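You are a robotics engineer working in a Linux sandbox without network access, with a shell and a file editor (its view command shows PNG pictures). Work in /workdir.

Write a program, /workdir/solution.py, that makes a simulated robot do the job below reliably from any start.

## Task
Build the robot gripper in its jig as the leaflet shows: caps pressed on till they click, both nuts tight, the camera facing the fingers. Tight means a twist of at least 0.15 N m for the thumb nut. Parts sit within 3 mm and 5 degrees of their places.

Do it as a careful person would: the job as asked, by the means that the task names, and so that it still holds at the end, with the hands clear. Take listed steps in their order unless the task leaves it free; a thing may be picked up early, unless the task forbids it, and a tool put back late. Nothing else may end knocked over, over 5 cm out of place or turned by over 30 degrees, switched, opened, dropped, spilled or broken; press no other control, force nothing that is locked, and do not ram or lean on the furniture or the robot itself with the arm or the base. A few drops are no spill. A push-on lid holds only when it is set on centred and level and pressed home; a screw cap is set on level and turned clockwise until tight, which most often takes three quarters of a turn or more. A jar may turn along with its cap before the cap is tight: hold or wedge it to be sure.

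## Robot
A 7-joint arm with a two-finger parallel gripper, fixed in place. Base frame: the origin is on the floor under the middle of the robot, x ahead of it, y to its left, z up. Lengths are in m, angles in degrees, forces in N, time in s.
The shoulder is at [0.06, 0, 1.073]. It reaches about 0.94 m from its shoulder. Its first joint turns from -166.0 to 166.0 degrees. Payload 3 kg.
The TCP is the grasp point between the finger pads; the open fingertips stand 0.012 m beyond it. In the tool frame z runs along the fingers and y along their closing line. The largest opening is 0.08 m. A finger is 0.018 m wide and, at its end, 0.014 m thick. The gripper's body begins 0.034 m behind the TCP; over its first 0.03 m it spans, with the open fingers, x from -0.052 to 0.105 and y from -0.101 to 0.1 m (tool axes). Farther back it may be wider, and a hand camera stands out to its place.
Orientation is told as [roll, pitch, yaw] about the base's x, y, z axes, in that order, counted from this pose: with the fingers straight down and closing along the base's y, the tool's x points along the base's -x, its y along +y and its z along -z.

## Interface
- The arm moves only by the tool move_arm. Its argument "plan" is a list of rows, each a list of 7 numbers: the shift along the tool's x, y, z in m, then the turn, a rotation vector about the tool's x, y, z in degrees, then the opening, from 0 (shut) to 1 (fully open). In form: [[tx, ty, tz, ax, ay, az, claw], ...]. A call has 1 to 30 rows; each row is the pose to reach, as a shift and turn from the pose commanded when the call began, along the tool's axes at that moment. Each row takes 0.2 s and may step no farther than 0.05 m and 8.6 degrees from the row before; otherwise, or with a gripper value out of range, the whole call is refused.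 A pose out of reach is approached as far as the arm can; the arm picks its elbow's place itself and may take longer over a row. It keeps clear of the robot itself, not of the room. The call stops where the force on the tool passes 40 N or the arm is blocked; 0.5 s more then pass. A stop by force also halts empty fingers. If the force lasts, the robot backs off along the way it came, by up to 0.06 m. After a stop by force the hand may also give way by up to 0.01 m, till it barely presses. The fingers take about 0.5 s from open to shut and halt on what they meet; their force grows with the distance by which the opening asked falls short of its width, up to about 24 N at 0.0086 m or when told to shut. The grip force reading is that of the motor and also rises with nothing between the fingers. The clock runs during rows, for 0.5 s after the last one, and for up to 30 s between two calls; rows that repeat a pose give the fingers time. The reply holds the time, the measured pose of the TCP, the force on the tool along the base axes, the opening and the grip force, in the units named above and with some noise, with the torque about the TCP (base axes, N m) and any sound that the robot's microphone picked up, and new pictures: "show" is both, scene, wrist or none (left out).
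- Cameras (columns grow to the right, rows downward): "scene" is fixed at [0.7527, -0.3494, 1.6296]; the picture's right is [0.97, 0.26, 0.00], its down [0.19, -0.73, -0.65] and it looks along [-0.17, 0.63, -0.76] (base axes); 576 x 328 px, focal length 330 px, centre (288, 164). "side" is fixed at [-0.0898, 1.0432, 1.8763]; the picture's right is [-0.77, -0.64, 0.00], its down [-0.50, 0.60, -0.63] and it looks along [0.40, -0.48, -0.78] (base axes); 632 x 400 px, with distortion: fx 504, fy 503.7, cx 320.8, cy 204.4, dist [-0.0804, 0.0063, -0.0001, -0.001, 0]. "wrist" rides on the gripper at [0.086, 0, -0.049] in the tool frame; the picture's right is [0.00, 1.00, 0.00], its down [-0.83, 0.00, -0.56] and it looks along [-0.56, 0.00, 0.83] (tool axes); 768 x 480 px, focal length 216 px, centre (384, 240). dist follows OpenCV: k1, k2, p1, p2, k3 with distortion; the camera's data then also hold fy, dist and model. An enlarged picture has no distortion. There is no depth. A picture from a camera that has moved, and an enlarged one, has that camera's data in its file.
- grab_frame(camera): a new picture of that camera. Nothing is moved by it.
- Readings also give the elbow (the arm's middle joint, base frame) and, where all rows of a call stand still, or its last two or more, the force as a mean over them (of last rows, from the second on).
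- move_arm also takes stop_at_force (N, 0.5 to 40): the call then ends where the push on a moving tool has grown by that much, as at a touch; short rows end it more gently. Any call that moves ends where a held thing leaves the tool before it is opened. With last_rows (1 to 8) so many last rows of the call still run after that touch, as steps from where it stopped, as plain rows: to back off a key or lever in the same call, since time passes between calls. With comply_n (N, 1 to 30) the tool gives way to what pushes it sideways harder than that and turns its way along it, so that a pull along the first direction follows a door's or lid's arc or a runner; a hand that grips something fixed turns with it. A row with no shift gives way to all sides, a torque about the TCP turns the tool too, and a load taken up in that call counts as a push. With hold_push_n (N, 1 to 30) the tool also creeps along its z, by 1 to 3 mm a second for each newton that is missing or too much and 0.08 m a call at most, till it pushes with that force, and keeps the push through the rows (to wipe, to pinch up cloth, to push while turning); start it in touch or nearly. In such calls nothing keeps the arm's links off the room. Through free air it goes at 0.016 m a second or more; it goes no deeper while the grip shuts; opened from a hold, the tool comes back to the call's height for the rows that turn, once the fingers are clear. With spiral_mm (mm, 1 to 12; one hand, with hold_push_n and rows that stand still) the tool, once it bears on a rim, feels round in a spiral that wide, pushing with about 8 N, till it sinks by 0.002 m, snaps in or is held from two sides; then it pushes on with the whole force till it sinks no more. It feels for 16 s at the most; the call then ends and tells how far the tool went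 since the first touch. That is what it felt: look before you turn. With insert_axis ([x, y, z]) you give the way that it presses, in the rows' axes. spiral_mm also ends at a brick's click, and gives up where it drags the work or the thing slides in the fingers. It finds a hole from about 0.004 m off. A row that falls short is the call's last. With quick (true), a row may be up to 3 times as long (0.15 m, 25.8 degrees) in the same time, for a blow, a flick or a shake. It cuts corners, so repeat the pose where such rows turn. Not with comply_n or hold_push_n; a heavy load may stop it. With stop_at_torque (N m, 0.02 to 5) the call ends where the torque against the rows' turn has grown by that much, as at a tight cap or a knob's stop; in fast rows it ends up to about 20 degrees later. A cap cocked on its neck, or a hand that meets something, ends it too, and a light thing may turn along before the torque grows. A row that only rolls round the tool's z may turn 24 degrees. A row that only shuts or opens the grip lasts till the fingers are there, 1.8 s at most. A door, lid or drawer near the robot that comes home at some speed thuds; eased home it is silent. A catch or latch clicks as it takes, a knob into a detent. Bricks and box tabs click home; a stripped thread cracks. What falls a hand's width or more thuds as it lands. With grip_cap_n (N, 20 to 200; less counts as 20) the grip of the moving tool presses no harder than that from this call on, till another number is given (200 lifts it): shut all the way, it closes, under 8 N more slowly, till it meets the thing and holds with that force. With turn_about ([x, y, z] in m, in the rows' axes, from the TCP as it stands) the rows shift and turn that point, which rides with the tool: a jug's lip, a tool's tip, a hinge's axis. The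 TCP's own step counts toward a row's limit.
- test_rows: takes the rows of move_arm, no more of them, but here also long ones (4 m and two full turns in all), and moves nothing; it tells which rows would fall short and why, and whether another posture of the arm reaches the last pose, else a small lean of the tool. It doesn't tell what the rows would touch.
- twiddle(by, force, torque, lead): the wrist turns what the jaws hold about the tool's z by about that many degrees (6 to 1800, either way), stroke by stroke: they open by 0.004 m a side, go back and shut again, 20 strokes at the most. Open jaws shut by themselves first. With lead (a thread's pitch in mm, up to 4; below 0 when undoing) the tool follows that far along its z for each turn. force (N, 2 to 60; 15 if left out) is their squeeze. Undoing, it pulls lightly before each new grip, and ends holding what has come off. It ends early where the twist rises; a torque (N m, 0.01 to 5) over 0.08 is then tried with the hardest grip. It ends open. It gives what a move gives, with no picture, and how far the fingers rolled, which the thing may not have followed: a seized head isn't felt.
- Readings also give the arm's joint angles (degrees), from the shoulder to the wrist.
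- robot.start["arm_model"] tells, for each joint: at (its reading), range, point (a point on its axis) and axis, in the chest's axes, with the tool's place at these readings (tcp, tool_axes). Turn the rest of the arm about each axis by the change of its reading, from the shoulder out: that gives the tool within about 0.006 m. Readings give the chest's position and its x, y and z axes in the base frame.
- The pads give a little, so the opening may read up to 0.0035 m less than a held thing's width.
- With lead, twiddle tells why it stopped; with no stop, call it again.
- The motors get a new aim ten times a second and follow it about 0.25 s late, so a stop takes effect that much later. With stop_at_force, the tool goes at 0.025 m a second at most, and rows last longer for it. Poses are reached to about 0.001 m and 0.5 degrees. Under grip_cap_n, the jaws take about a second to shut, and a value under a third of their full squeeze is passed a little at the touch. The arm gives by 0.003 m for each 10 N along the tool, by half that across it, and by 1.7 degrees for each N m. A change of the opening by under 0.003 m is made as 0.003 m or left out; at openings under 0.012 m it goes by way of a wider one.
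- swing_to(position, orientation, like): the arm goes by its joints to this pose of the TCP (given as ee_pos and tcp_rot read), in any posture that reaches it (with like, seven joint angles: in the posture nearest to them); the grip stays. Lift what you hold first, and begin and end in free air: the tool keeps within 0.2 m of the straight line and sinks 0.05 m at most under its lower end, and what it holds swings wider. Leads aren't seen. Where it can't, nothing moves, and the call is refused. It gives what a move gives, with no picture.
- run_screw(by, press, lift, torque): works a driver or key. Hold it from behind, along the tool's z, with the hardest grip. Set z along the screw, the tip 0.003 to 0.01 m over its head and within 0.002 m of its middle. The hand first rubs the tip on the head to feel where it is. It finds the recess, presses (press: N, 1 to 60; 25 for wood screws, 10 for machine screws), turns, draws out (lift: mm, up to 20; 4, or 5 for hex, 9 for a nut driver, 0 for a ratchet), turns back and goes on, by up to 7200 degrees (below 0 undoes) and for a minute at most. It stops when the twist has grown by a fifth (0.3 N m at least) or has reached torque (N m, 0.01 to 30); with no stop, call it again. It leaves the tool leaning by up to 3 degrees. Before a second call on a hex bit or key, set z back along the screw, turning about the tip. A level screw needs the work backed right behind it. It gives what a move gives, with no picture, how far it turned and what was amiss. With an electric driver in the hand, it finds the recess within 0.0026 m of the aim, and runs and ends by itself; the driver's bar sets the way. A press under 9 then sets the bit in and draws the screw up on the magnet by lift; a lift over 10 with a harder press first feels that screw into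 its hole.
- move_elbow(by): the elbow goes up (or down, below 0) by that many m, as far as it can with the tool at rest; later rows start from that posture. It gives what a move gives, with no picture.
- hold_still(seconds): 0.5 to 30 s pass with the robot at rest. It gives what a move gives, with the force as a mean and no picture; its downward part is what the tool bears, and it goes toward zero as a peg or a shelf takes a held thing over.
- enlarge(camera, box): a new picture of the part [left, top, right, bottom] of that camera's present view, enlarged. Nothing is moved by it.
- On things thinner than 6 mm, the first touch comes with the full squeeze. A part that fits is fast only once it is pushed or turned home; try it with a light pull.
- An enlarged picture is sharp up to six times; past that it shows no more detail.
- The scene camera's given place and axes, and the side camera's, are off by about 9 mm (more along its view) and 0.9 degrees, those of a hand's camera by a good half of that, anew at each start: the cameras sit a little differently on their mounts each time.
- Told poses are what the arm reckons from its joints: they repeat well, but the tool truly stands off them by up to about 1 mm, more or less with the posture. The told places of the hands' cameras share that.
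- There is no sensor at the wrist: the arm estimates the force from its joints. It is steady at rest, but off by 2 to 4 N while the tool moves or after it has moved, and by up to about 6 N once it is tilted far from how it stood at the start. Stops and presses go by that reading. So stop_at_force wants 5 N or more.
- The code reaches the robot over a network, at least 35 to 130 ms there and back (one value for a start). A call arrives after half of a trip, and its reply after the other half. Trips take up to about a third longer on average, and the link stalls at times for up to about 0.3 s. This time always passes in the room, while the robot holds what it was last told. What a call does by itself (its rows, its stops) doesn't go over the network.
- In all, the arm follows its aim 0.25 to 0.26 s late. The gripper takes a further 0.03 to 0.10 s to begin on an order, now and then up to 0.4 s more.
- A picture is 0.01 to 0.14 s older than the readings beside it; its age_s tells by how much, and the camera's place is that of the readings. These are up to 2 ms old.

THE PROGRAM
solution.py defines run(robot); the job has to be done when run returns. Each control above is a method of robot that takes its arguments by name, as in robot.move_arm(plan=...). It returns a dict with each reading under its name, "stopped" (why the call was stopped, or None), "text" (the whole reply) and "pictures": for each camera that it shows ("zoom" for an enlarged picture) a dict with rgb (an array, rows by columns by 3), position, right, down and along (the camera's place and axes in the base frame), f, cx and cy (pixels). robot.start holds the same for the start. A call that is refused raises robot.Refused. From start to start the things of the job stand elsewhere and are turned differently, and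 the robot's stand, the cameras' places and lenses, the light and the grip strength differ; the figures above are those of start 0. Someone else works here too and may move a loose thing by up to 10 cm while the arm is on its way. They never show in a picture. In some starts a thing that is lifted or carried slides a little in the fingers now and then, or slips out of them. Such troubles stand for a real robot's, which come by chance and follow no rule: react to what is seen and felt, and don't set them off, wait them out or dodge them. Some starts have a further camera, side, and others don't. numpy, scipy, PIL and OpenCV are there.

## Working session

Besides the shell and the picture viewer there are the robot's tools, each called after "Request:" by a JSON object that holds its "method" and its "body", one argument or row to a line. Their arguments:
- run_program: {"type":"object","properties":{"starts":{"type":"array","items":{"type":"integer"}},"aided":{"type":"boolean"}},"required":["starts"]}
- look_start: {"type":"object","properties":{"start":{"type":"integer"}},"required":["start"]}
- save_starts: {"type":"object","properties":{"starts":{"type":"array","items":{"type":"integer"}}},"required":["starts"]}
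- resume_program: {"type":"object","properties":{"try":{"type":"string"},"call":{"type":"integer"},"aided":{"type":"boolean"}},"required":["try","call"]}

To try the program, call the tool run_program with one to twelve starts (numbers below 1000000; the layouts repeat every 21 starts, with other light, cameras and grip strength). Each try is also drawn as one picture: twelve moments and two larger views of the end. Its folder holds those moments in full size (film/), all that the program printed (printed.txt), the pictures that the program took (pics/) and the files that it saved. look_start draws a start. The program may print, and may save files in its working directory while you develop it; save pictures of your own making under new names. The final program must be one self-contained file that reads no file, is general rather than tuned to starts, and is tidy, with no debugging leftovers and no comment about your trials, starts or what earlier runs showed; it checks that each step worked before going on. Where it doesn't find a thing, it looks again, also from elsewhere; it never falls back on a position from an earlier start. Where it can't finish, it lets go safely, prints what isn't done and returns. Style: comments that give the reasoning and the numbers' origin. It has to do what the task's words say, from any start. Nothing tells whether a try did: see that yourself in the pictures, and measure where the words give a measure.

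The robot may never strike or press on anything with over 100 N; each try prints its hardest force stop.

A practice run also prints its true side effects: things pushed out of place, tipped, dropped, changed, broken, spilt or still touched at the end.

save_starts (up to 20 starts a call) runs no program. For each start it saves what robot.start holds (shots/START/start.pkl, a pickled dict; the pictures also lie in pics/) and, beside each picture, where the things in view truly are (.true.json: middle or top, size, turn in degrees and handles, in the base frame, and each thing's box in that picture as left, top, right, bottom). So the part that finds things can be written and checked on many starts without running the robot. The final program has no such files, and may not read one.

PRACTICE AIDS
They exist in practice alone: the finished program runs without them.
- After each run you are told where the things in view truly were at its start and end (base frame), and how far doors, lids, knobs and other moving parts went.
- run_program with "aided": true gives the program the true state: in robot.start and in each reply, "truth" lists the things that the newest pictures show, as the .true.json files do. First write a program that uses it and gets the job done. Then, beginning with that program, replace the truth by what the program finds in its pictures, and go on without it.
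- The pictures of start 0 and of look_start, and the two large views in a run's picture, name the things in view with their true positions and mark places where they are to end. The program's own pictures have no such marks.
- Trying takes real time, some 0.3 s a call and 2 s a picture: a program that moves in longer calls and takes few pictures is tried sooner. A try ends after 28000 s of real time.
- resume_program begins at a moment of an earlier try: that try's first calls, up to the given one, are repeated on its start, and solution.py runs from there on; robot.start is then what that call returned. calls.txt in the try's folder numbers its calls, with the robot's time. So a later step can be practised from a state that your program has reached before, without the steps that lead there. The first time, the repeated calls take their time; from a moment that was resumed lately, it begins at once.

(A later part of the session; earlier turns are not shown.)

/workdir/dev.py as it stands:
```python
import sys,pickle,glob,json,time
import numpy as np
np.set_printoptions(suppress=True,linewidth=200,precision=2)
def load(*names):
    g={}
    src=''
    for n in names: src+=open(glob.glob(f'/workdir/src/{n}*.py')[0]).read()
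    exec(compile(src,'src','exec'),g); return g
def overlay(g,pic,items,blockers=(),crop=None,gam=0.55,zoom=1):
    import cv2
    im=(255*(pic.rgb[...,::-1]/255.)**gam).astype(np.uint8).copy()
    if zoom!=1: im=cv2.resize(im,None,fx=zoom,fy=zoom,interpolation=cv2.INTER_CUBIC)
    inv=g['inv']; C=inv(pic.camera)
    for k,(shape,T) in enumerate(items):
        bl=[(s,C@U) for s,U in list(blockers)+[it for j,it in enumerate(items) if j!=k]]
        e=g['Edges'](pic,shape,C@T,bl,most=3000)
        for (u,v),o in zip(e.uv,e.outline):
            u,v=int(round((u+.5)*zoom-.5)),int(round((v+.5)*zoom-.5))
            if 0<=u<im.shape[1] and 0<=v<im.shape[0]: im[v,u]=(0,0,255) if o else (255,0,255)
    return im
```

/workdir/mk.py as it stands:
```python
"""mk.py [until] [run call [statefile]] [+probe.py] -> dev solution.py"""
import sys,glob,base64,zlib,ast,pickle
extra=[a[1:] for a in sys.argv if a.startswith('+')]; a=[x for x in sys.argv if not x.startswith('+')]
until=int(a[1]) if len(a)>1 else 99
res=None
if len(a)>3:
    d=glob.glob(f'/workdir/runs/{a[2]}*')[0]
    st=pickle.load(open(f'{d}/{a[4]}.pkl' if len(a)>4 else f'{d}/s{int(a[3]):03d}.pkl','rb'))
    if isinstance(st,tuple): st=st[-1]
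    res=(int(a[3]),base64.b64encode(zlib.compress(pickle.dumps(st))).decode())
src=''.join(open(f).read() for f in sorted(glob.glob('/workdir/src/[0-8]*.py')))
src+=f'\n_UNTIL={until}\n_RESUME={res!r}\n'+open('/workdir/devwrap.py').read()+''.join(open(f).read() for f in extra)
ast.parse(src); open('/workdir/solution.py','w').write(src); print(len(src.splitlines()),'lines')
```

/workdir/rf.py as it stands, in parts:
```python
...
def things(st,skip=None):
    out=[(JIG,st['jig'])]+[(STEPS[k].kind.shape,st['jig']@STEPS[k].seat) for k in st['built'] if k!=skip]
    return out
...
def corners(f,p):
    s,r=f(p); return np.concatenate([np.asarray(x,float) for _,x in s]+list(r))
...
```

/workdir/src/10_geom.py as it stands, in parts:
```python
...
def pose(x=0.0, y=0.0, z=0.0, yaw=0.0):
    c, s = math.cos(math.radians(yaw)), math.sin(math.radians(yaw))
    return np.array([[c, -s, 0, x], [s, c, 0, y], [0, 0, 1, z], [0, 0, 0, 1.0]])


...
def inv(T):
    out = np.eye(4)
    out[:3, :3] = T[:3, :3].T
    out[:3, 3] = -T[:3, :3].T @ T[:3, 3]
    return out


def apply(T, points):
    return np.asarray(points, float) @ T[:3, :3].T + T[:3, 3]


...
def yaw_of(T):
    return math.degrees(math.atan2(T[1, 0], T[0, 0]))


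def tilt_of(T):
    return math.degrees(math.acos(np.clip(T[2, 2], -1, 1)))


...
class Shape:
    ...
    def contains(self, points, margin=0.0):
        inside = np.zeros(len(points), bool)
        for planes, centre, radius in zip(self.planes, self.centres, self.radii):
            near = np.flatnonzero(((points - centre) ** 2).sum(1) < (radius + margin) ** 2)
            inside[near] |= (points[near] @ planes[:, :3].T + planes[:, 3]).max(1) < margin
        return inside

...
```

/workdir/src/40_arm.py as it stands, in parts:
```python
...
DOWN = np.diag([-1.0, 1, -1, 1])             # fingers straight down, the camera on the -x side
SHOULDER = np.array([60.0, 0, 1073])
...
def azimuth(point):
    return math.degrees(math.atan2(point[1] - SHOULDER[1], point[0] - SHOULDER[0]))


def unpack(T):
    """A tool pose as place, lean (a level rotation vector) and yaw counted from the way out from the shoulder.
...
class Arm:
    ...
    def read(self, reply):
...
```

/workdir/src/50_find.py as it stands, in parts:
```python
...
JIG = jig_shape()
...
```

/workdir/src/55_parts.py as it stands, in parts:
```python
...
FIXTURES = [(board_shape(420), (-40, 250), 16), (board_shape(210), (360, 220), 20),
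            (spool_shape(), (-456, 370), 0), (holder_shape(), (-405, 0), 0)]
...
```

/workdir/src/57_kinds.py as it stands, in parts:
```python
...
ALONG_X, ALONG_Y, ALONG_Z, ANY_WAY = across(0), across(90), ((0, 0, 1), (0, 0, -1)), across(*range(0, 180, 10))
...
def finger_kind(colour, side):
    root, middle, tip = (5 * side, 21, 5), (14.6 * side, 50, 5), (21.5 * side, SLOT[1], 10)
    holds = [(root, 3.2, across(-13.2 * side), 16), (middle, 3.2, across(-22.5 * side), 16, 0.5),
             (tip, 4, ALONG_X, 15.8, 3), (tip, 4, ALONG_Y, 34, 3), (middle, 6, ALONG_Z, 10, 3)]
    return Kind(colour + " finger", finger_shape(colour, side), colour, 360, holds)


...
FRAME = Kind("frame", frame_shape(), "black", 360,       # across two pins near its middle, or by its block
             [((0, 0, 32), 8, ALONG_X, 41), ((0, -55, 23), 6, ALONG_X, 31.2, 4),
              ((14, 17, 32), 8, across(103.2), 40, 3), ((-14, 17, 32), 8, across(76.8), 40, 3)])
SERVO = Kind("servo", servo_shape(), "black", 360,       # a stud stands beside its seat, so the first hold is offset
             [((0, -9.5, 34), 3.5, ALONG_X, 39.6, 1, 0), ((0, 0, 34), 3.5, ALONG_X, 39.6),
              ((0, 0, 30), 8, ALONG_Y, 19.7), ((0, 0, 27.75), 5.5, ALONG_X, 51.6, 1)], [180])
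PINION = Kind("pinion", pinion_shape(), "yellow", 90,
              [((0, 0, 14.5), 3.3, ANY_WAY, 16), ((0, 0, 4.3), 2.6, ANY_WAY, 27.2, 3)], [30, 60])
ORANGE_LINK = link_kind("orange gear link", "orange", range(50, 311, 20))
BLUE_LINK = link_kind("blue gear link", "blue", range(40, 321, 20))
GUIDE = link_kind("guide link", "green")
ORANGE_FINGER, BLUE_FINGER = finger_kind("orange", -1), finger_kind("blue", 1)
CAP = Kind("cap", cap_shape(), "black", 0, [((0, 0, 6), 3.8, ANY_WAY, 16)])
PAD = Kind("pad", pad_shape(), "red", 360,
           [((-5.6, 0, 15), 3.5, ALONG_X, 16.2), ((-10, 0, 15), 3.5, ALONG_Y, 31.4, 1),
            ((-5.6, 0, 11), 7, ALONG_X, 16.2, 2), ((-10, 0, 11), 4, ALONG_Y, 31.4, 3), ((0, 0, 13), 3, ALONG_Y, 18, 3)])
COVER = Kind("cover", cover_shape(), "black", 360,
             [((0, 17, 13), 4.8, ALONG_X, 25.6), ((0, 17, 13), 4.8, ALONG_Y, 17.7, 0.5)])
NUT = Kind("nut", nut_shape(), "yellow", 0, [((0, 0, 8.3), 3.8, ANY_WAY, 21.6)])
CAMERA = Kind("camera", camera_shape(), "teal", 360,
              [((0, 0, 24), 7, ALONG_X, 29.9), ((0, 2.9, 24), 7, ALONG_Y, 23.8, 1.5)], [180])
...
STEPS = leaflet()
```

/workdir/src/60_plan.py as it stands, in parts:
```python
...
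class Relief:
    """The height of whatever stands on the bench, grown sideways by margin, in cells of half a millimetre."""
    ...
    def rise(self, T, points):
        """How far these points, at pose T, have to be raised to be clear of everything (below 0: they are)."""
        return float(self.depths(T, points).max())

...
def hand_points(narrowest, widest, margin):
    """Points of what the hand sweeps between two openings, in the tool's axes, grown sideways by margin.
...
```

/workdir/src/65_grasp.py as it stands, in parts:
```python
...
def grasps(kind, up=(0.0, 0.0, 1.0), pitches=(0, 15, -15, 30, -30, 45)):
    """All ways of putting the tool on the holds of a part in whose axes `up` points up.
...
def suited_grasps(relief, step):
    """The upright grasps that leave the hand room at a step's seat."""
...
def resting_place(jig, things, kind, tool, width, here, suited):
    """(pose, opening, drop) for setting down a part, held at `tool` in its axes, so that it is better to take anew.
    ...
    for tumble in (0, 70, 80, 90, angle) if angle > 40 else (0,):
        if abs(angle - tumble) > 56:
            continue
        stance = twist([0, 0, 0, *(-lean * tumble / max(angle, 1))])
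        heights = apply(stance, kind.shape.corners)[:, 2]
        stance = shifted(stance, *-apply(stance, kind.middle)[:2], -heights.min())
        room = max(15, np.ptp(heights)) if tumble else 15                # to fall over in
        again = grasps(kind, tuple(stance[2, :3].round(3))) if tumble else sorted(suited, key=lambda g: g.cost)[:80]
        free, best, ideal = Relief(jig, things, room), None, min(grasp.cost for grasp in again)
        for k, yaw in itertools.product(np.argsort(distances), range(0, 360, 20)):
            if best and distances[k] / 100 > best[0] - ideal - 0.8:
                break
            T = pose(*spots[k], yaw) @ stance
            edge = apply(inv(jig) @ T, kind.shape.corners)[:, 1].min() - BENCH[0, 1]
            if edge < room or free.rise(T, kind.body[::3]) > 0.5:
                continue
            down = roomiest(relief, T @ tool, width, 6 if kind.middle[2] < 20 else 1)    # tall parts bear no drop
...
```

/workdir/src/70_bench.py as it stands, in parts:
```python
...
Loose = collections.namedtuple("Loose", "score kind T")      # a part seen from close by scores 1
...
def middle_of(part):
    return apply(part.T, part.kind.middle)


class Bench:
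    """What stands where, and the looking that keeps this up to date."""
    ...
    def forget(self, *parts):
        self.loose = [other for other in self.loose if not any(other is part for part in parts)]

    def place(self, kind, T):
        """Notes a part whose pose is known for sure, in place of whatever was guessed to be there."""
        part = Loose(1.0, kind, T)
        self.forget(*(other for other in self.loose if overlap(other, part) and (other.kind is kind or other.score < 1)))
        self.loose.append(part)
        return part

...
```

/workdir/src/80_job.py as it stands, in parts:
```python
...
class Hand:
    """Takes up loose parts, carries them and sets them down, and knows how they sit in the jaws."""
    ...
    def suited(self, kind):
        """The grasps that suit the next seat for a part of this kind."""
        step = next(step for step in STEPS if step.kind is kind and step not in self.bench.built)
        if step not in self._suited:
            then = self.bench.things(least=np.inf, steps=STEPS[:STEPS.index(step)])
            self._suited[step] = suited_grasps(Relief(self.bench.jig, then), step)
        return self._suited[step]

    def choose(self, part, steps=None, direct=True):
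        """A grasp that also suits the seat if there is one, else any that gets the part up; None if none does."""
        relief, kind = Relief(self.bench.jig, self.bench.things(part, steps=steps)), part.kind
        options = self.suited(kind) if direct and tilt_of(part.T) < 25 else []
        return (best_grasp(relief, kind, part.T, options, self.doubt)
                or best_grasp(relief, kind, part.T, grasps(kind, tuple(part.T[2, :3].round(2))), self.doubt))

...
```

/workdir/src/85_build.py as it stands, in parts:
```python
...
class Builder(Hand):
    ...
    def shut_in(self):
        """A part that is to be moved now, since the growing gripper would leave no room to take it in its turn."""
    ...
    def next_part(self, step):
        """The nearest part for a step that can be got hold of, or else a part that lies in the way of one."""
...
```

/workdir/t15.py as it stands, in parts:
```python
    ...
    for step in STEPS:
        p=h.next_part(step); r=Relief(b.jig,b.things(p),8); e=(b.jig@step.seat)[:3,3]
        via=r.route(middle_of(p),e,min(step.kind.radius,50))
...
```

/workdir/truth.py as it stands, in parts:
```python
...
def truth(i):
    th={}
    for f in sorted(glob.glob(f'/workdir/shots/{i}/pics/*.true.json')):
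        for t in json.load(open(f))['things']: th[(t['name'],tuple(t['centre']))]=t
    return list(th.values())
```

View /workdir/v/a.png

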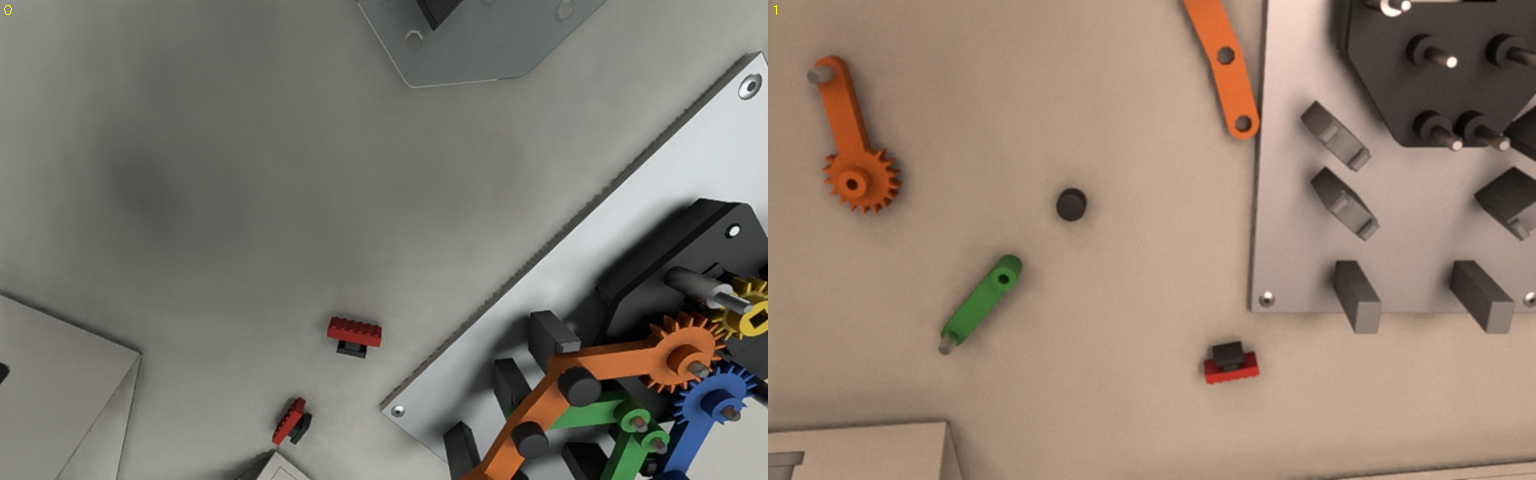

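```bash
cd /workdir && for r in 0 1 3 4; do grep -m1 'loose' runs/026_start$r/log.txt | tr ';' '\n' | sed -E 's/ +/ /g' | awk '{printf "%s; ", $0} END {print "\n"}'; done
```

```text
[32 80] loose camera 0.83 [-469.5 -24.5 0. -71.4 0. ];  blue finger 0.72 [-424.6 216.5 0. -131.5 0. ];  blue gear link 0.71 [-114.9 -87.7 0. 76.1 0. ];  frame 0.71 [-273.6 -15.1 0. -27. 0. ];  guide link 0.83 [-265.6 98.3 0. 43.4 0. ];  guide link 0.76 [-143.9 57.7 0. 116.4 0. ];  servo 0.76 [-132. 185.1 0. 52.6 0. ];  pinion 0.73 [-259.6 196.9 0. 104.7 0. ];  cap 0.94 [ 36.1 -132.5 0. 45.1 0. ];  cover 0.76 [203.5 -36.6 0. -8.4 0. ];  orange gear link 0.63 [ 96.5 -169.6 0. 92.5 0. ];  cap 0.90 [187.4 179.8 0. 45.1 0. ];  pad 0.87 [ 194.2 60.7 0. -156.2 0. ];  pad 0.78 [ 116.9 195.4 0. -174.6 0. ];  orange finger 0.72 [113.1 42.4 -0. -28.7 0. ];  cap 0.96 [ 299.3 -163.3 -0. 45.1 0. ];  nut 0.84 [ 374.5 -165.7 -0. 45.1 0. ];  cap 0.92 [329.4 165.5 0. 45.1 0. ];  nut 0.91 [486.9 68.1 0. 45.1 0. ]; 

[32 91] loose blue gear link 0.75 [-477. -33.3 0. -150.1 0. ];  blue finger 0.79 [-401.9 67.8 0. -12.5 0. ];  servo 0.77 [-296.6 -68.2 0. 54.6 0. ];  pinion 0.77 [-119.5 -121. 0. 77. 0. ];  camera 0.73 [-203.3 -117. 0. -139.1 0. ];  frame 0.64 [-149.1 14.4 0. -18.5 0. ];  guide link 0.85 [-245.7 187.2 0. -33.7 0. ];  nut 0.95 [173.7 -55.9 0. 45.1 0. ];  guide link 0.76 [ 58.3 -111.2 0. -147.5 0. ];  cover 0.75 [347.2 19. 0. 81.5 0. ];  orange finger 0.81 [136.3 17.5 0. -31.2 0. ];  pad 0.67 [ 24.7 181.3 0. 43.8 0. ];  cap 0.95 [229.7 28.5 0. 45.1 0. ];  nut 0.80 [ 431.4 -141.7 0. 45.1 0. ];  orange gear link 0.79 [ 286.5 -138.2 0. 18.2 0. ];  cap 0.96 [479.4 5.1 0. 45.1 0. ];  cap 0.93 [334.1 114.7 0. 45.1 0. ];  cap 0.92 [219.7 146.8 0. 45.1 0. ];  pad 0.87 [271.1 133.2 0. 151.9 0. ]; 

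[32 90] loose blue finger 0.62 [-531.3 105. 0. -87.5 0. ];  camera 0.51 [-333. 116.3 0. -24.6 0. ];  servo 0.77 [-342.8 23.8 0. 130.4 0. ];  guide link 0.74 [-370.3 -48.3 0. -23.2 0. ];  frame 0.55 [-159.4 -106.5 0. 5.1 0. ];  pinion 0.67 [-215.5 137.9 0. 123.9 0. ];  blue gear link 0.66 [-139.8 36.7 0. 159.4 0. ];  cap 0.96 [ 106.7 -156.8 0. 45. 0. ];  cap 0.95 [ 187.2 -142.8 0. 45. 0. ];  orange finger 0.86 [ 93.6 40.4 0. -176.2 0. ];  nut 0.66 [159.8 -96.1 0. 45. 0. ];  cap 0.93 [185. 84.3 0. 45. 0. ];  guide link 0.73 [223. 122.2 0. 48.8 0. ];  pad 0.64 [ 97. 174.4 0. -78.2 0. ];  cap 0.94 [ 424.6 -101.8 0. 45. 0. ];  nut 0.50 [ 257.9 -118.3 0. 45. 0. ];  cover 0.83 [505.2 97.5 0. 96.1 0. ];  orange gear link 0.75 [296.6 68.7 0. -83.8 0. ];  pad 0.67 [396.1 62.4 0. 7.1 0. ]; 

[32 88] loose camera 0.85 [-362.3 -73. 0. -163. 0. ];  servo 0.73 [-498.7 -21.7 0. -33.6 0. ];  guide link 0.72 [-343.7 -139.8 0. -153.1 0. ];  blue gear link 0.71 [-473.2 -154.9 0. 112.3 0. ];  frame 0.67 [-190.1 2.7 0. -122.2 0. ];  blue finger 0.77 [-367.7 222.9 0. -147.5 0. ];  pinion 0.71 [-177.8 168.3 0. 122.6 0. ];  pad 0.87 [ 85.7 -154.9 0. 103.7 0. ];  cover 0.80 [ 203.2 -78.1 0. -134.5 0. ];  orange gear link 0.77 [ -24. -154.1 0. -22.7 0. ];  guide link 0.85 [160.9 76.6 0. 31.8 0. ];  cap 0.84 [94.4 18.4 0. 45. 0. ];  nut 0.81 [107.5 64.4 0. 45. 0. ];  pad 0.68 [208.1 199.7 0. 65.6 0. ];  cap 0.93 [175.9 43.3 0. 45. 0. ];  nut 0.98 [256.9 78.1 -0. 45. 0. ];  cap 0.93 [361.1 38.8 0. 45. 0. ];  cap 0.91 [348.5 186.5 0. 45. 0. ];  orange finger 0.83 [483. 115.3 0. 117.8 0. ]; 
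```

```bash
cd /workdir && sed -i 's/        p=h.next_part(step); r=Relief/        p=next(q for q in b.loose if q.kind is step.kind); gr=h.choose(p); print(step.name, gr and round(gr.cost,1), end="; "); r=Relief/' t15.py && python t15.py
```

```text
frame 0.5; servo 4.6; pinion 0.7; right gear link 0.7; left gear link 1.7; right guide link 0.7; left guide link 1.2; right finger None; left finger None; cap of the right gear link 0.0; cap of the right guide link 0.0; cap of the left gear link 0.0; cap of the left guide link 0.1; right pad 2.9; left pad 2.5; cover 7.7; right nut 0.0; left nut 0.1; camera 0.7; frame 0.6; servo 4.2; pinion 1.9; right gear link 0.4; left gear link 1.0; right guide link 0.3; left guide link 2.0; right finger 4.0; left finger 6.1; cap of the right gear link 2.7; cap of the right guide link 2.6; cap of the left gear link 0.0; cap of the left guide link 7.9; right pad 3.4; left pad None; cover 0.2; right nut 0.0; left nut 8.6; camera 2.3; 
```

View /workdir/v/a.png

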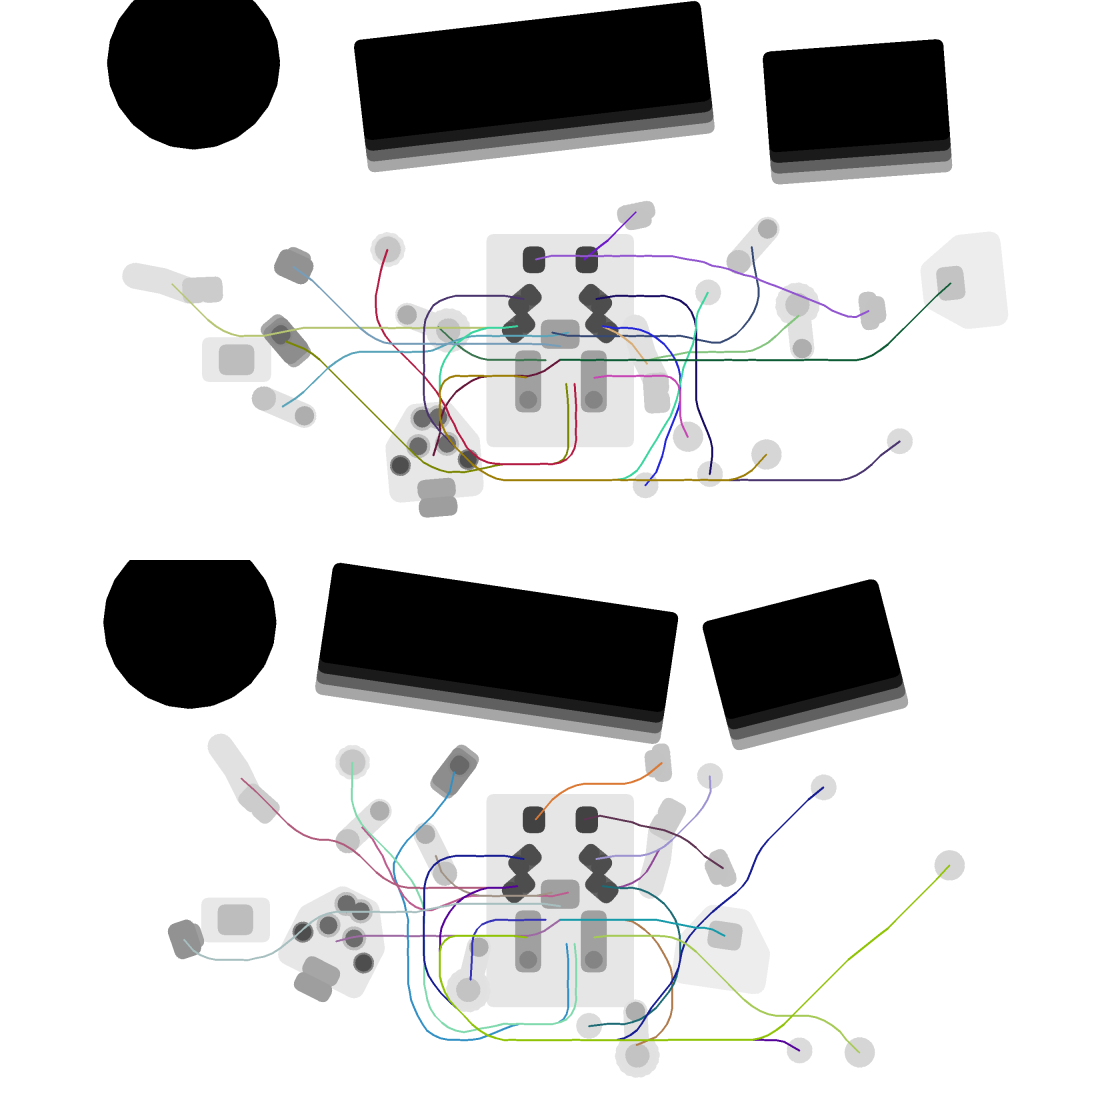

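```bash
cd /workdir && cat > t16.py <<'EOF'
from dev import *
g=load('00','10','20','30','40','50','55','57','60','65','70','80','85'); globals().update({k:v for k,v in g.items() if not k.startswith('__')})
K={s.kind.name:s.kind for s in STEPS}
st=pickle.load(open(sorted(glob.glob(f'runs/026_start3/s*.pkl'))[0],'rb'))
h=Hand.__new__(Builder); h.bench=Bench(None); b=h.bench; h._suited={}; h.doubt=0
b.jig=st['jig']; b.fixtures=[(FIXTURES[k][0],T) for k,T in st['fixtures']]; b.loose=[Loose(s,K[n],T) for s,n,T in st['loose']]
p=b.loose[0]; r=Relief(b.jig,b.things(p))
rows=[]
for gr in grasps(p.kind):
    T=p.T@gr.tool
    flange = T[:3, 3] - 207 * T[:3, 2] - SHOULDER; along = flange @ T[:3, 2]
    span = math.hypot(along, math.sqrt(max(flange @ flange - along ** 2, 0)) - 88)
    pts=hand_points(gr.hold.width+2.4,gr.hold.width+4.4,.9)
    rows.append((round(span),gr.hold.middle,gr.hold.width,round(tilt_of(T@DOWN)),round(unpack(T)[5]),round(r.rise(T,pts),1),bool(p.kind.shape.contains(apply(gr.tool,pts[pts[:,2]>-40]),.3).any()),round(gr.cost,1)))
for x in sorted(rows)[:40]: print(x)
EOF
python t16.py; grep -a -A12 'do left finger' runs/021_start3/log.txt | cut -c1-200 | head -30
```

```text
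(651, (21.5, 83.5, 10), 34, 45, 149, 24.5, True, 10.7)
(654, (21.5, 83.5, 10), 34, 45, 149, 24.5, True, 8.6)
(656, (21.5, 83.5, 10), 34, 45, 149, 13.7, True, 10.7)
(666, (21.5, 83.5, 10), 34, 30, -31, 10.3, True, 8.8)
(666, (21.5, 83.5, 10), 34, 30, 149, 10.2, True, 8.8)
(669, (21.5, 83.5, 10), 34, 30, -31, 12.2, True, 6.8)
(669, (21.5, 83.5, 10), 34, 30, 149, -0.6, True, 6.8)
(671, (21.5, 83.5, 10), 34, 30, -31, 14.0, True, 8.8)
(671, (21.5, 83.5, 10), 34, 30, 149, -2.2, True, 8.8)
(678, (14.6, 50, 5), 16, 45, 215, -0.7, True, 8.2)
(680, (14.6, 50, 5), 16, 45, 215, -0.7, False, 6.1)
(683, (14.6, 50, 5), 16, 45, 215, -0.7, False, 8.2)
(688, (21.5, 83.5, 10), 15.8, 45, -121, 6.6, False, 10.7)
(689, (21.5, 83.5, 10), 15.8, 45, -121, 17.4, False, 8.6)
(690, (21.5, 83.5, 10), 15.8, 45, -121, 17.4, False, 10.7)
(693, (14.6, 50, 5), 16, 30, 35, 10.7, False, 6.3)
(693, (14.6, 50, 5), 16, 30, 215, -0.7, False, 6.3)
(694, (21.5, 83.5, 10), 34, 15, -31, -5.1, True, 7.0)
(694, (21.5, 83.5, 10), 34, 15, 149, -5.1, True, 7.0)
(695, (14.6, 50, 5), 16, 30, 35, 10.7, False, 4.2)
(695, (14.6, 50, 5), 16, 30, 215, -0.7, False, 4.2)
(695, (21.5, 83.5, 10), 15.8, 30, -121, -4.9, False, 8.8)
(695, (21.5, 83.5, 10), 15.8, 30, 59, 42.6, False, 8.8)
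(696, (21.5, 83.5, 10), 34, 15, -31, -5.1, True, 4.9)
(696, (21.5, 83.5, 10), 34, 15, 149, -5.1, True, 4.9)
(697, (21.5, 83.5, 10), 15.8, 30, -121, -4.9, False, 6.8)
(697, (21.5, 83.5, 10), 15.8, 30, 59, 42.6, False, 6.8)
(698, (14.6, 50, 5), 16, 30, 35, 10.7, False, 6.3)
(698, (14.6, 50, 5), 16, 30, 215, -0.7, False, 6.3)
(698, (21.5, 83.5, 10), 15.8, 30, -121, -4.9, False, 8.8)
(698, (21.5, 83.5, 10), 15.8, 30, 59, 42.6, False, 8.8)
(699, (21.5, 83.5, 10), 34, 15, -31, -5.1, True, 7.0)
(699, (21.5, 83.5, 10), 34, 15, 149, -5.1, True, 7.0)
(709, (5, 21, 5), 16, 45, 223, -0.7, True, 7.7)
(711, (5, 21, 5), 16, 45, 223, -0.7, True, 5.6)
(711, (21.5, 83.5, 10), 15.8, 15, -121, -5.1, False, 7.0)
(711, (21.5, 83.5, 10), 15.8, 15, 59, 14.4, False, 7.0)
(712, (21.5, 83.5, 10), 15.8, 15, -121, -5.1, False, 4.9)
(712, (21.5, 83.5, 10), 15.8, 15, 59, 14.4, False, 4.9)
(713, (5, 21, 5), 16, 45, 223, -0.7, True, 7.7)
```

```bash
cd /workdir && cat truth.py; head -40 t8.py; ls shots | head -30; python -c "
import pickle;d=pickle.load(open('jigs.pkl','rb'));print(type(d),len(d));print(list(d.items())[0] if isinstance(d,dict) else d[0])"
```

```text
import json,glob
def truth(i):
    th={}
    for f in sorted(glob.glob(f'/workdir/shots/{i}/pics/*.true.json')):
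        for t in json.load(open(f))['things']: th[(t['name'],tuple(t['centre']))]=t
    return list(th.values())
from dev import *
from truth import truth
g=load('00','10','20','30','40','50','55','57','60','70'); globals().update(g)
cal=pickle.load(open('cal.pkl','rb'))
sel=list(cal.items())[1:]
for run,(M,J) in sel[int(sys.argv[1])::2]:
    D=pickle.load(open(run,'rb')); i=int(run.split('start')[1].split('/')[0])
    P=lambda n:[Picture(d,T,M,w) for d,T,w in D[n]]
    b=Bench(None); b.jig=J; t=time.time(); o=''
    for shape,xy,swing in FIXTURES:
        T=find_fixture(P('boards'),shape,J@pose(*xy),swing)
        o+=' fix %s'%(None if T is None else np.r_[(inv(J)@T)[:2,3],yaw_of(inv(J)@T)])
        if T is not None: b.fixtures.append((shape,T))
    o+=' t %.1f\n'%(time.time()-t); t=time.time()
    for p in P('scan'): b.review(p)
    need=[s.kind for s in STEPS]; extra=[]
    for s,k,T in sorted(b.loose,key=lambda p:-p.score):
        if k in need: need.remove(k)
        else: extra.append('%s %.2f'%(k.name,s))
    o+='%d t %.1f missing %s extra %s\n'%(i,time.time()-t,[k.name for k in need],extra)
    tr=truth(i)
    for s,k,T in b.loose:
        c=apply(T,(k.shape.corners.min(0)+k.shape.corners.max(0))/2)
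        q=min(tr,key=lambda t:np.linalg.norm(1000*np.array(t['centre'])-c)); d=np.linalg.norm(1000*np.array(q['centre'])[:2]-c[:2])
        o+=' %s %.2f'%(k.name[:8],s)+(' (%.0f,%.0f)'%(d,wrap(yaw_of(T)-q['yaw'],k.period or 1)) if d<12 else ' (-)')
    print(o)
0
1
10
11
12
13
14
15
16
17
18
19
2
3
4
5
6
7
8
9
<class 'dict'> 20
(0, array([[ 7.00319986e-01,  7.13774774e-01,  8.80275664e-03,
         5.40921223e+02],
       [-7.13820827e-01,  7.00317867e-01,  3.83564374e-03,
         3.48258476e+02],
       [-3.42694201e-03, -8.96976899e-03,  9.99953899e-01,
         7.30684563e+02],
       [ 0.00000000e+00,  0.00000000e+00,  0.00000000e+00,
         1.00000000e+00]]))
```

```bash
cd /workdir && python - <<'EOF'
s=open('src/57_kinds.py').read()
s=s.replace("""(tip, 4, ALONG_X, 15.8, 3), (tip, 4, ALONG_Y, 34, 3), (middle, 6, ALONG_Z, 10, 3)]""","""(tip, 4, ALONG_X, 15.8, 3), ((*tip[:2], 14), 2.6, ALONG_Y, 34, 3), (middle, 6, ALONG_Z, 10, 3)]""")
open('src/57_kinds.py','w').write(s)
EOF
python -c "
from truth import truth
for t in truth(3): print(t['name'],t['centre'],t['yaw'])"
```

```text
gripper frame [0.277, 0.445, 0.764] -40.0
servo [0.251, 0.68, 0.76] 85.0
pinion [0.422, 0.671, 0.744] -101.0
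gear link [0.396, 0.565, 0.748] 114.0
guide link [0.192, 0.623, 0.748] -68.0
finger [0.203, 0.832, 0.743] -133.0
finger pad [0.798, 0.188, 0.745] -37.0
gear link [0.723, 0.243, 0.748] -129.0
guide link [0.749, 0.351, 0.748] 4.0
finger [0.55, 0.341, 0.743] 139.0
finger pad [0.673, 0.48, 0.745] -123.0
cover [0.903, 0.133, 0.745] 51.0
wrist camera [0.327, 0.74, 0.753] -72.0
pin cap [0.706, 0.049, 0.741] 77.0
pin cap [0.442, 0.234, 0.741] 109.0
pin cap [0.668, 0.35, 0.741] -152.0
```

```bash
cd /workdir && cat > t17.py <<'EOF'
"""plan-only simulation on the 20 saved layouts"""
from dev import *
from truth import truth
g=load('00','10','20','30','40','50','55','57','60','65','70','80','85'); globals().update({k:v for k,v in g.items() if not k.startswith('__')})
jigs=pickle.load(open('jigs.pkl','rb'))
names={'gripper frame':[FRAME],'servo':[SERVO],'pinion':[PINION],'gear link':[BLUE_LINK,ORANGE_LINK],'guide link':[GUIDE]*2,'finger':[BLUE_FINGER,ORANGE_FINGER],'finger pad':[PAD]*2,'cover':[COVER],'wrist camera':[CAMERA],'pin cap':[CAP]*4,'thumb nut':[NUT]*2}
for i in list(range(20))[int(sys.argv[1])::2]:
    h=Hand.__new__(Builder); h.bench=b=Bench(None); h._suited={}; h.doubt=0; b.search=lambda *a:None
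    J=jigs[i]; b.jig=pose(*J[:2,3],735,yaw_of(J)); left={k:list(v) for k,v in names.items()}
    b.fixtures=[(FIXTURES[0][0],b.jig@pose(-40,262)),(FIXTURES[1][0],b.jig@pose(360,235))]+[(s,b.jig@pose(*xy)) for s,xy,_ in FIXTURES[2:]]
    for t in truth(i):
        if t['name'] in left and left[t['name']]:
            k=left[t['name']].pop(0); c=(k.shape.corners.min(0)+k.shape.corners.max(0))/2
            b.loose.append(Loose(.9,k,pose(*1000*np.array(t['centre'][:2]),735,t['yaw'])@pose(-c[0],-c[1])))
    o='%d jig r %.0f: '%(i,np.linalg.norm(b.jig[:2,3]-SHOULDER[:2]))
    for step in STEPS:
        if not any(p.kind is step.kind for p in b.loose): b.built.append(step); continue
        for attempt in range(8):
            try: p=(attempt<6 and h.shut_in()) or h.next_part(step)
            except GiveUp as e: o+=' !!!%s: %s'%(step.name,e); break
            gr=h.choose(p); b.forget(p); w=(inv(b.jig)@p.T)[:2,3].round().astype(int); rad=np.linalg.norm(middle_of(p)[:2]-SHOULDER[:2])
            if p.kind is step.kind and gr.turn is not None:
                if gr.cost>7: o+=' [%s %.0f]'%(p.kind.name,gr.cost)
                break
            rp=resting_place(b.jig,b.things(steps=STEPS),p.kind,gr.tool,gr.hold.width,middle_of(p),h.suited(p.kind))
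            o+=' move %s%s r%.0f c%.0f lean%.0f;'%(p.kind.name,w,rad,gr.cost,tilt_of(gr.tool@DOWN))
            if rp is None: o+=' !!!no rest'; break
            b.place(p.kind,rp[0])
        else: o+=' !!!loop '+step.name
        b.built.append(step)
    print(o,flush=True)
EOF
(python t17.py 0 > /tmp/a0 2>&1 & python t17.py 1 > /tmp/a1 2>&1; wait); cat /tmp/a0 /tmp/a1
```

```text
0 jig r 594:  move pad[119 203] r821 c2 lean15; move pinion[-258  201] r806 c2 lean15; move cap[191 188] r824 c2 lean15; move cap[332 176] r871 c8 lean45;
2 jig r 593:  move cap[361 151] r826 c2 lean15; [pad 9]
4 jig r 546:  move cap[97 18] r562 c6 lean30;
6 jig r 593:  move guide link[ 72 180] r757 c1 lean0; move cap[185 198] r800 c2 lean15; move camera[-117  188] r797 c3 lean15;
Traceback (most recent call last):
  File "/workdir/t17.py", line 25, in <module>
    rp=resting_place(b.jig,b.things(steps=STEPS),p.kind,gr.tool,gr.hold.width,middle_of(p),h.suited(p.kind))
  File "src", line 1240, in resting_place
ValueError: min() iterable argument is empty
Traceback (most recent call last):
  File "/workdir/t17.py", line 25, in <module>
    rp=resting_place(b.jig,b.things(steps=STEPS),p.kind,gr.tool,gr.hold.width,middle_of(p),h.suited(p.kind))
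  File "src", line 1240, in resting_place
ValueError: min() iterable argument is empty
```

```bash
cd /workdir && cat > t18.py <<'EOF'
from dev import *
g=load('00','10','20','30','40','50','55','57','60','65','70','80','85'); globals().update({k:v for k,v in g.items() if not k.startswith('__')})
jigs=pickle.load(open('jigs.pkl','rb'))
for i in range(20):
    J=jigs[i]; jig=pose(*J[:2,3],735,yaw_of(J)); o=''
    for k,step in enumerate(STEPS):
        su=suited_grasps(Relief(jig,[(JIG,jig)]+[(s.kind.shape,jig@s.seat) for s in STEPS[:k]]),step)
        o+=' %d/%.0f'%(len(su),min([g.cost for g in su],default=99))
    print(i,jig[:2,3].round(),round(yaw_of(jig)),round(azimuth(jig[:3,3])),o)
EOF
python t18.py; tail -3 /tmp/a1
```

```text
0 [541. 348.] -46 36  18/0 1/4 156/0 38/0 81/0 45/0 31/1 15/0 24/0 108/0 108/0 108/0 108/0 15/2 18/2 9/0 108/0 108/0 9/0
1 [687. 818.] 145 53  0/99 0/99 0/99 0/99 0/99 0/99 0/99 0/99 0/99 0/99 0/99 0/99 0/99 0/99 0/99 0/99 0/99 0/99 0/99
2 [476. 423.] -45 45  21/0 2/4 156/0 41/0 80/0 42/0 28/1 18/0 24/0 108/0 108/0 108/0 108/0 18/2 18/2 12/0 108/0 108/0 12/0
3 [ 30. 697.] -135 92  18/0 1/4 152/0 37/0 79/0 54/0 36/1 15/0 15/0 108/0 108/0 108/0 108/0 15/2 15/2 9/0 108/0 108/0 9/0
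4 [405. 423.] -45 51  21/0 2/4 156/0 44/0 81/0 42/0 28/1 18/0 24/0 108/0 108/0 108/0 108/0 18/2 18/2 12/0 108/0 108/0 12/0
5 [545. 354.] -45 36  18/0 1/4 156/0 38/0 81/0 45/0 31/1 15/0 24/0 108/0 108/0 108/0 108/0 15/2 18/2 9/0 108/0 108/0 9/0
6 [439. 457.] -45 50  21/0 2/4 156/0 44/0 81/0 42/0 28/1 18/0 24/0 108/0 108/0 108/0 108/0 18/2 18/2 12/0 108/0 108/0 12/0
7 [372. 458.] -45 56  21/0 2/4 156/1 44/0 79/0 39/0 25/1 21/0 21/0 108/0 108/0 108/0 108/0 18/2 12/2 9/0 108/0 108/0 9/0
8 [ 938. -167.] 83 -11  0/99 0/99 0/99 0/99 0/99 0/99 0/99 12/3 12/3 0/99 0/99 0/99 0/99 18/2 18/2 0/99 0/99 0/99 0/99
9 [517. 170.] -44 20  18/0 1/4 152/0 36/0 78/0 51/0 35/1 15/0 21/0 108/0 108/0 108/0 108/0 15/2 15/2 9/0 108/0 108/0 9/0
10 [478. 478.] 134 49  21/0 2/4 156/1 44/0 81/0 42/0 28/1 18/0 24/0 108/0 108/0 108/0 108/0 15/2 18/2 12/0 108/0 108/0 12/0
11 [477. 419.] -45 45  21/0 2/4 156/0 41/0 78/0 42/0 28/1 18/0 24/0 108/0 108/0 108/0 108/0 18/2 18/2 12/0 108/0 108/0 12/0
12 [513. 457.] -45 45  21/0 2/4 156/0 41/0 78/0 42/0 28/1 18/0 24/0 108/0 108/0 108/0 108/0 18/2 18/2 12/0 108/0 108/0 12/0
13 [438. 456.] -45 50  21/0 2/4 156/0 44/0 81/0 42/0 28/1 18/0 24/0 108/0 108/0 108/0 108/0 18/2 18/2 12/0 108/0 108/0 12/0
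14 [483. 342.] -45 39  21/0 2/4 156/0 40/0 81/0 45/0 31/1 18/0 24/0 108/0 108/0 108/0 108/0 18/2 18/2 12/0 108/0 108/0 12/0
15 [470. 419.] -45 46  21/0 2/4 156/0 41/0 81/0 42/0 28/1 18/0 24/0 108/0 108/0 108/0 108/0 18/2 18/2 12/0 108/0 108/0 12/0
16 [405. 424.] -45 51  21/0 2/4 156/0 44/0 79/0 42/0 28/1 18/0 23/0 108/0 108/0 108/0 108/0 18/2 18/2 12/0 108/0 108/0 12/0
17 [453. 384.] -45 44  21/0 2/4 156/0 41/0 78/0 43/0 28/1 18/0 24/0 108/0 108/0 108/0 108/0 18/2 18/2 12/0 108/0 108/0 12/0
18 [412. 416.] -45 50  21/0 2/4 156/0 44/0 81/0 42/0 28/1 18/0 24/0 108/0 108/0 108/0 108/0 18/2 18/2 12/0 108/0 108/0 12/0
19 [435. 386.] -46 46  21/0 2/4 156/0 41/0 81/0 42/0 28/1 18/0 24/0 108/0 108/0 108/0 108/0 18/2 18/2 12/0 108/0 108/0 12/0
    rp=resting_place(b.jig,b.things(steps=STEPS),p.kind,gr.tool,gr.hold.width,middle_of(p),h.suited(p.kind))
  File "src", line 1240, in resting_place
ValueError: min() iterable argument is empty
```

```bash
cd /workdir && python - <<'EOF'
import pickle
j=pickle.load(open('jigs.pkl','rb')); cal=pickle.load(open('cal.pkl','rb'))
for run,(M,J) in cal.items():
    i=int(run.split('start')[1].split('/')[0]); j[i]=J; print(i,J[:3,3].round())
pickle.dump(j,open('jigs.pkl','wb'))
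s=open('src/65_grasp.py').read()
s=s.replace("min(grasp.cost for grasp in again)","min((grasp.cost for grasp in again), default=0)")
open('src/65_grasp.py','w').write(s)
EOF
(python t17.py 0 > /tmp/a0 2>&1 & python t17.py 1 > /tmp/a1 2>&1; wait); cat /tmp/a0 /tmp/a1
```

```text
0 [548. 350. 735.]
10 [442. 456. 735.]
12 [512. 456. 735.]
3 [478. 420. 735.]
4 [406. 421. 735.]
8 [585. -89. 735.]
9 [513. 173. 735.]
0 jig r 600:  move pad[117 197] r821 c2 lean15; move pinion[-260  198] r806 c2 lean15; move cap[189 181] r824 c2 lean15; move cap[330 167] r871 c8 lean45;
2 jig r 593:  move cap[361 151] r826 c2 lean15; [pad 9]
4 jig r 545:  move cap[94 18] r562 c5 lean30;
6 jig r 593:  move guide link[ 72 180] r757 c1 lean0; move cap[185 198] r800 c2 lean15; move camera[-117  188] r797 c3 lean15;
8 jig r 533:  move guide link[ 73 166] r702 c1 lean0; move cap[  16 -122] r416 c2 lean15;
10 jig r 595:  move blue gear link[-355   97] r802 c3 lean15; move guide link[329 155] r779 c1 lean0;
12 jig r 642:  move blue finger[-207  136] r812 c5 lean15; move orange finger[ 99 100] r783 c1 lean0; !!!cap of the left gear link: no cap can be got hold of move camera[-303  110] r812 c4 lean15;
14 jig r 544: 
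16 jig r 547:  move cap[455 158] r805 c2 lean15;
18 jig r 545:  move guide link[-446  186] r858 c7 lean45; move orange finger[-58 217] r739 c6 lean15;
1 jig r 1031:  move pinion[129 536] r503 c0 lean0; !!!no rest move camera[211 518] r541 c2 lean0; !!!no rest move orange gear link[-268  622] r520 c0 lean0; !!!no rest !!!left gear link: no blue gear link can be got hold of move guide link[-49 556] r468 c0 lean0; !!!no rest !!!left guide link: no guide link can be got hold of !!!right finger: no orange finger can be got hold of !!!left finger: no blue finger can be got hold of move cap[-483  514] r734 c3 lean15; !!!no rest !!!cap of the right guide link: no cap can be got hold of !!!right pad: no pad can be got hold of !!!cover: no cover can be got hold of
3 jig r 592:  move pad[ 97 175] r783 c3 lean0; move blue finger[-532  106] r843 c5 lean15; move cover[505  98] r843 c8 lean45;
5 jig r 600:  move servo[ -57 -132] r462 c0 lean0; !!!cover: no cover can be got hold of
7 jig r 554:  move pad[  6 154] r714 c3 lean15;
9 jig r 484:  move servo[-248  174] r618 c0 lean0; move cap[336 159] r803 c2 lean15; move cap[488 -41] r794 c2 lean15; move pad[431  83] r828 c3 lean15; !!!camera: no camera can be got hold of
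11 jig r 591:  move blue gear link[-346  151] r819 c3 lean15; move orange finger[486  13] r808 c3 lean15; move pad[307 167] r810 c3 lean15;
13 jig r 593:  move pinion[-344  143] r835 c4 lean15; move guide link[-45 195] r806 c6 lean15; move blue finger[-431   50] r834 c5 lean15;
15 jig r 586:  move guide link[ -19 -124] r468 c2 lean15; move orange finger[191 203] r782 c6 lean15; move pad[343 173] r821 c3 lean15;
17 jig r 549:  move guide link[-97 197] r730 c0 lean0;
19 jig r 538: 
```

```bash
cd /workdir && python - <<'EOF'
import pickle,glob
j=pickle.load(open('jigs.pkl','rb')); j[1]=pickle.load(open(sorted(glob.glob('runs/026_start1/s*.pkl'))[0],'rb'))['jig']; pickle.dump(j,open('jigs.pkl','wb'))
s=open('t17.py').read()
s=s.replace("for i in list(range(20))[int(sys.argv[1])::2]:","""def why(b,p):
    r=Relief(b.jig,b.things(p)); rows=[]; print('WHY',p.kind.name,(inv(b.jig)@p.T)[:2,3],yaw_of(inv(b.jig)@p.T),np.linalg.norm(middle_of(p)[:2]-SHOULDER[:2]))
    for gr in grasps(p.kind):
        T=p.T@gr.tool
        flange = T[:3, 3] - 207 * T[:3, 2] - SHOULDER; along = flange @ T[:3, 2]
        span = math.hypot(along, math.sqrt(max(flange @ flange - along ** 2, 0)) - 88)
        pts=hand_points(gr.hold.width+2.4,gr.hold.width+4.4,.9)
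        rows.append((round(span),gr.hold.width,round(tilt_of(T@DOWN)),round(unpack(T)[5]),round(r.rise(T,pts),1),bool(p.kind.shape.contains(apply(gr.tool,pts[pts[:,2]>-40]),.3).any()),round(gr.cost,1)))
    for x in sorted(rows,key=lambda x:max(x[0]-709,0)+max(x[4],0)+max(x[3]-188,-98-x[3],0))[:8]: print('   ',x)
for i in (list(range(20))[int(sys.argv[1])::2] if len(sys.argv)<3 else map(int,sys.argv[2:])):""")
s=s.replace("""            try: p=(attempt<6""","""            old=list(b.loose)
            try: p=(attempt<6""").replace("""o+=' !!!%s: %s'%(step.name,e); break""","""o+=' !!!%s: %s'%(step.name,e); b.loose=old; [why(b,q) for q in old if q.kind is step.kind]; break""")
open('t17.py','w').write(s)
EOF
python t17.py 0 1 12 5 9
```

```text
WHY pad [ 24.37 181.55] 44.096455677215225 767.4497802281707
    (693, 16.2, 0, 41, 24.1, False, 2.1)
    (695, 18, 0, -48, 26.6, True, 3.0)
    (697, 18, 0, -48, 26.6, True, 5.1)
    (691, 16.2, 0, 42, 30.0, False, 0.0)
    (689, 16.2, 0, 42, 30.0, False, 2.1)
    (695, 16.2, 0, 41, 31.6, False, 4.1)
    (693, 18, 0, -48, 32.0, True, 5.1)
    (657, 16.2, 15, 42, 35.6, False, 1.9)
1 jig r 595:  move guide link[  59 -111] r468 c0 lean0; move guide link[-246  188] r815 c4 lean15; move blue finger[-403   69] r826 c6 lean30; !!!left pad: no pad can be got hold of
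WHY cap [-17.35 184.89] 79.04554183892668 827.5518110668359
    (707, 16, 15, 188, 40.1, False, 4.0)
    (708, 16, 15, 148, 41.1, False, 4.0)
    (707, 16, 15, 158, 41.1, False, 1.9)
    (704, 16, 15, 158, 41.1, False, 4.0)
    (705, 16, 15, 168, 41.1, False, 1.9)
    (702, 16, 15, 168, 41.1, False, 4.0)
    (708, 16, 15, 168, 41.1, False, 4.0)
    (704, 16, 15, 178, 41.1, False, 1.9)
WHY cap [-17.35 184.89] 79.04554183892668 827.5518110668359
    (707, 16, 15, 188, 40.1, False, 4.0)
    (708, 16, 15, 148, 41.1, False, 4.0)
    (707, 16, 15, 158, 41.1, False, 1.9)
    (704, 16, 15, 158, 41.1, False, 4.0)
    (705, 16, 15, 168, 41.1, False, 1.9)
    (702, 16, 15, 168, 41.1, False, 4.0)
    (708, 16, 15, 168, 41.1, False, 4.0)
    (704, 16, 15, 178, 41.1, False, 1.9)
12 jig r 642:  move blue finger[-207  136] r812 c5 lean15; move orange finger[ 99 100] r783 c1 lean0; !!!cap of the left gear link: no cap can be got hold of !!!cap of the left guide link: no cap can be got hold of move camera[-303  110] r812 c4 lean15;
WHY cover [465.75  80.09] -87.28749924676129 887.4485847545325
    (737, 25.6, 45, 133, -7.1, False, 7.7)
    (739, 25.6, 45, 133, -7.1, False, 5.6)
    (740, 25.6, 45, 133, -7.1, False, 7.7)
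    (751, 25.6, 30, 133, -7.1, False, 5.8)
    (747, 17.7, 30, 44, 4.3, False, 6.3)
    (753, 25.6, 30, 133, -7.1, False, 3.8)
    (749, 17.7, 30, 43, 4.3, False, 4.2)
    (754, 25.6, 30, 133, -7.1, False, 5.8)
5 jig r 600:  move servo[ -57 -132] r462 c0 lean0; !!!cover: no cover can be got hold of
WHY camera [-286.    240.03] -151.88388548208934 688.6493233028152
    (537, 29.9, 30, 21, 4.4, False, 5.8)
    (539, 29.9, 30, 21, 5.9, False, 3.8)
    (542, 29.9, 30, 21, 9.0, False, 5.8)
    (527, 29.9, 45, 201, -10.2, False, 5.6)
    (525, 29.9, 45, 201, -14.6, False, 7.7)
    (530, 29.9, 45, 201, -8.0, False, 7.7)
    (537, 29.9, 30, 201, 4.4, False, 5.8)
    (539, 29.9, 30, 201, 5.9, False, 3.8)
9 jig r 484:  move servo[-248  174] r618 c0 lean0; move cap[336 159] r803 c2 lean15; move cap[488 -41] r794 c2 lean15; move pad[431  83] r828 c3 lean15; !!!camera: no camera can be got hold of
```

```bash
cd /workdir && python -c "
from truth import truth
import numpy as np
for i in range(20):
    print(i,[(t['name'],round(1000*np.hypot(t['centre'][0]-.06,t['centre'][1]))) for t in truth(i) if np.hypot(t['centre'][0]-.06,t['centre'][1])>.83])
print([ (t['name'],t['centre'],t['yaw']) for t in truth(5)])
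"; python mk.py
```

```text
0 [('pin cap', 871)]
1 []
2 []
3 [('finger', 844), ('cover', 853)]
4 []
5 [('cover', 877)]
6 []
7 []
8 []
9 []
10 []
11 []
12 []
13 [('pinion', 835), ('finger', 835)]
14 []
15 []
16 []
17 []
18 [('guide link', 857)]
19 []
[('gripper frame', [0.366, 0.465, 0.764], -47.0), ('servo', [0.411, 0.3, 0.76], -169.0), ('pinion', [0.322, 0.327, 0.744], -22.0), ('gear link', [0.253, 0.532, 0.748], 171.0), ('guide link', [0.57, 0.545, 0.748], 176.0), ('finger', [0.485, 0.616, 0.743], -150.0), ('finger pad', [0.795, 0.152, 0.745], -170.0), ('gear link', [0.803, 0.231, 0.748], -58.0), ('guide link', [0.802, -0.059, 0.748], -59.0), ('finger', [0.654, 0.302, 0.743], -69.0), ('finger pad', [0.71, 0.133, 0.745], -159.0), ('cover', [0.933, 0.082, 0.745], -132.0), ('wrist camera', [0.401, 0.674, 0.753], 60.0), ('pin cap', [0.787, 0.091, 0.741], 45.0), ('pin cap', [0.582, 0.099, 0.741], 123.0), ('pin cap', [0.782, 0.02, 0.741], 60.0)]
1975 lines
```

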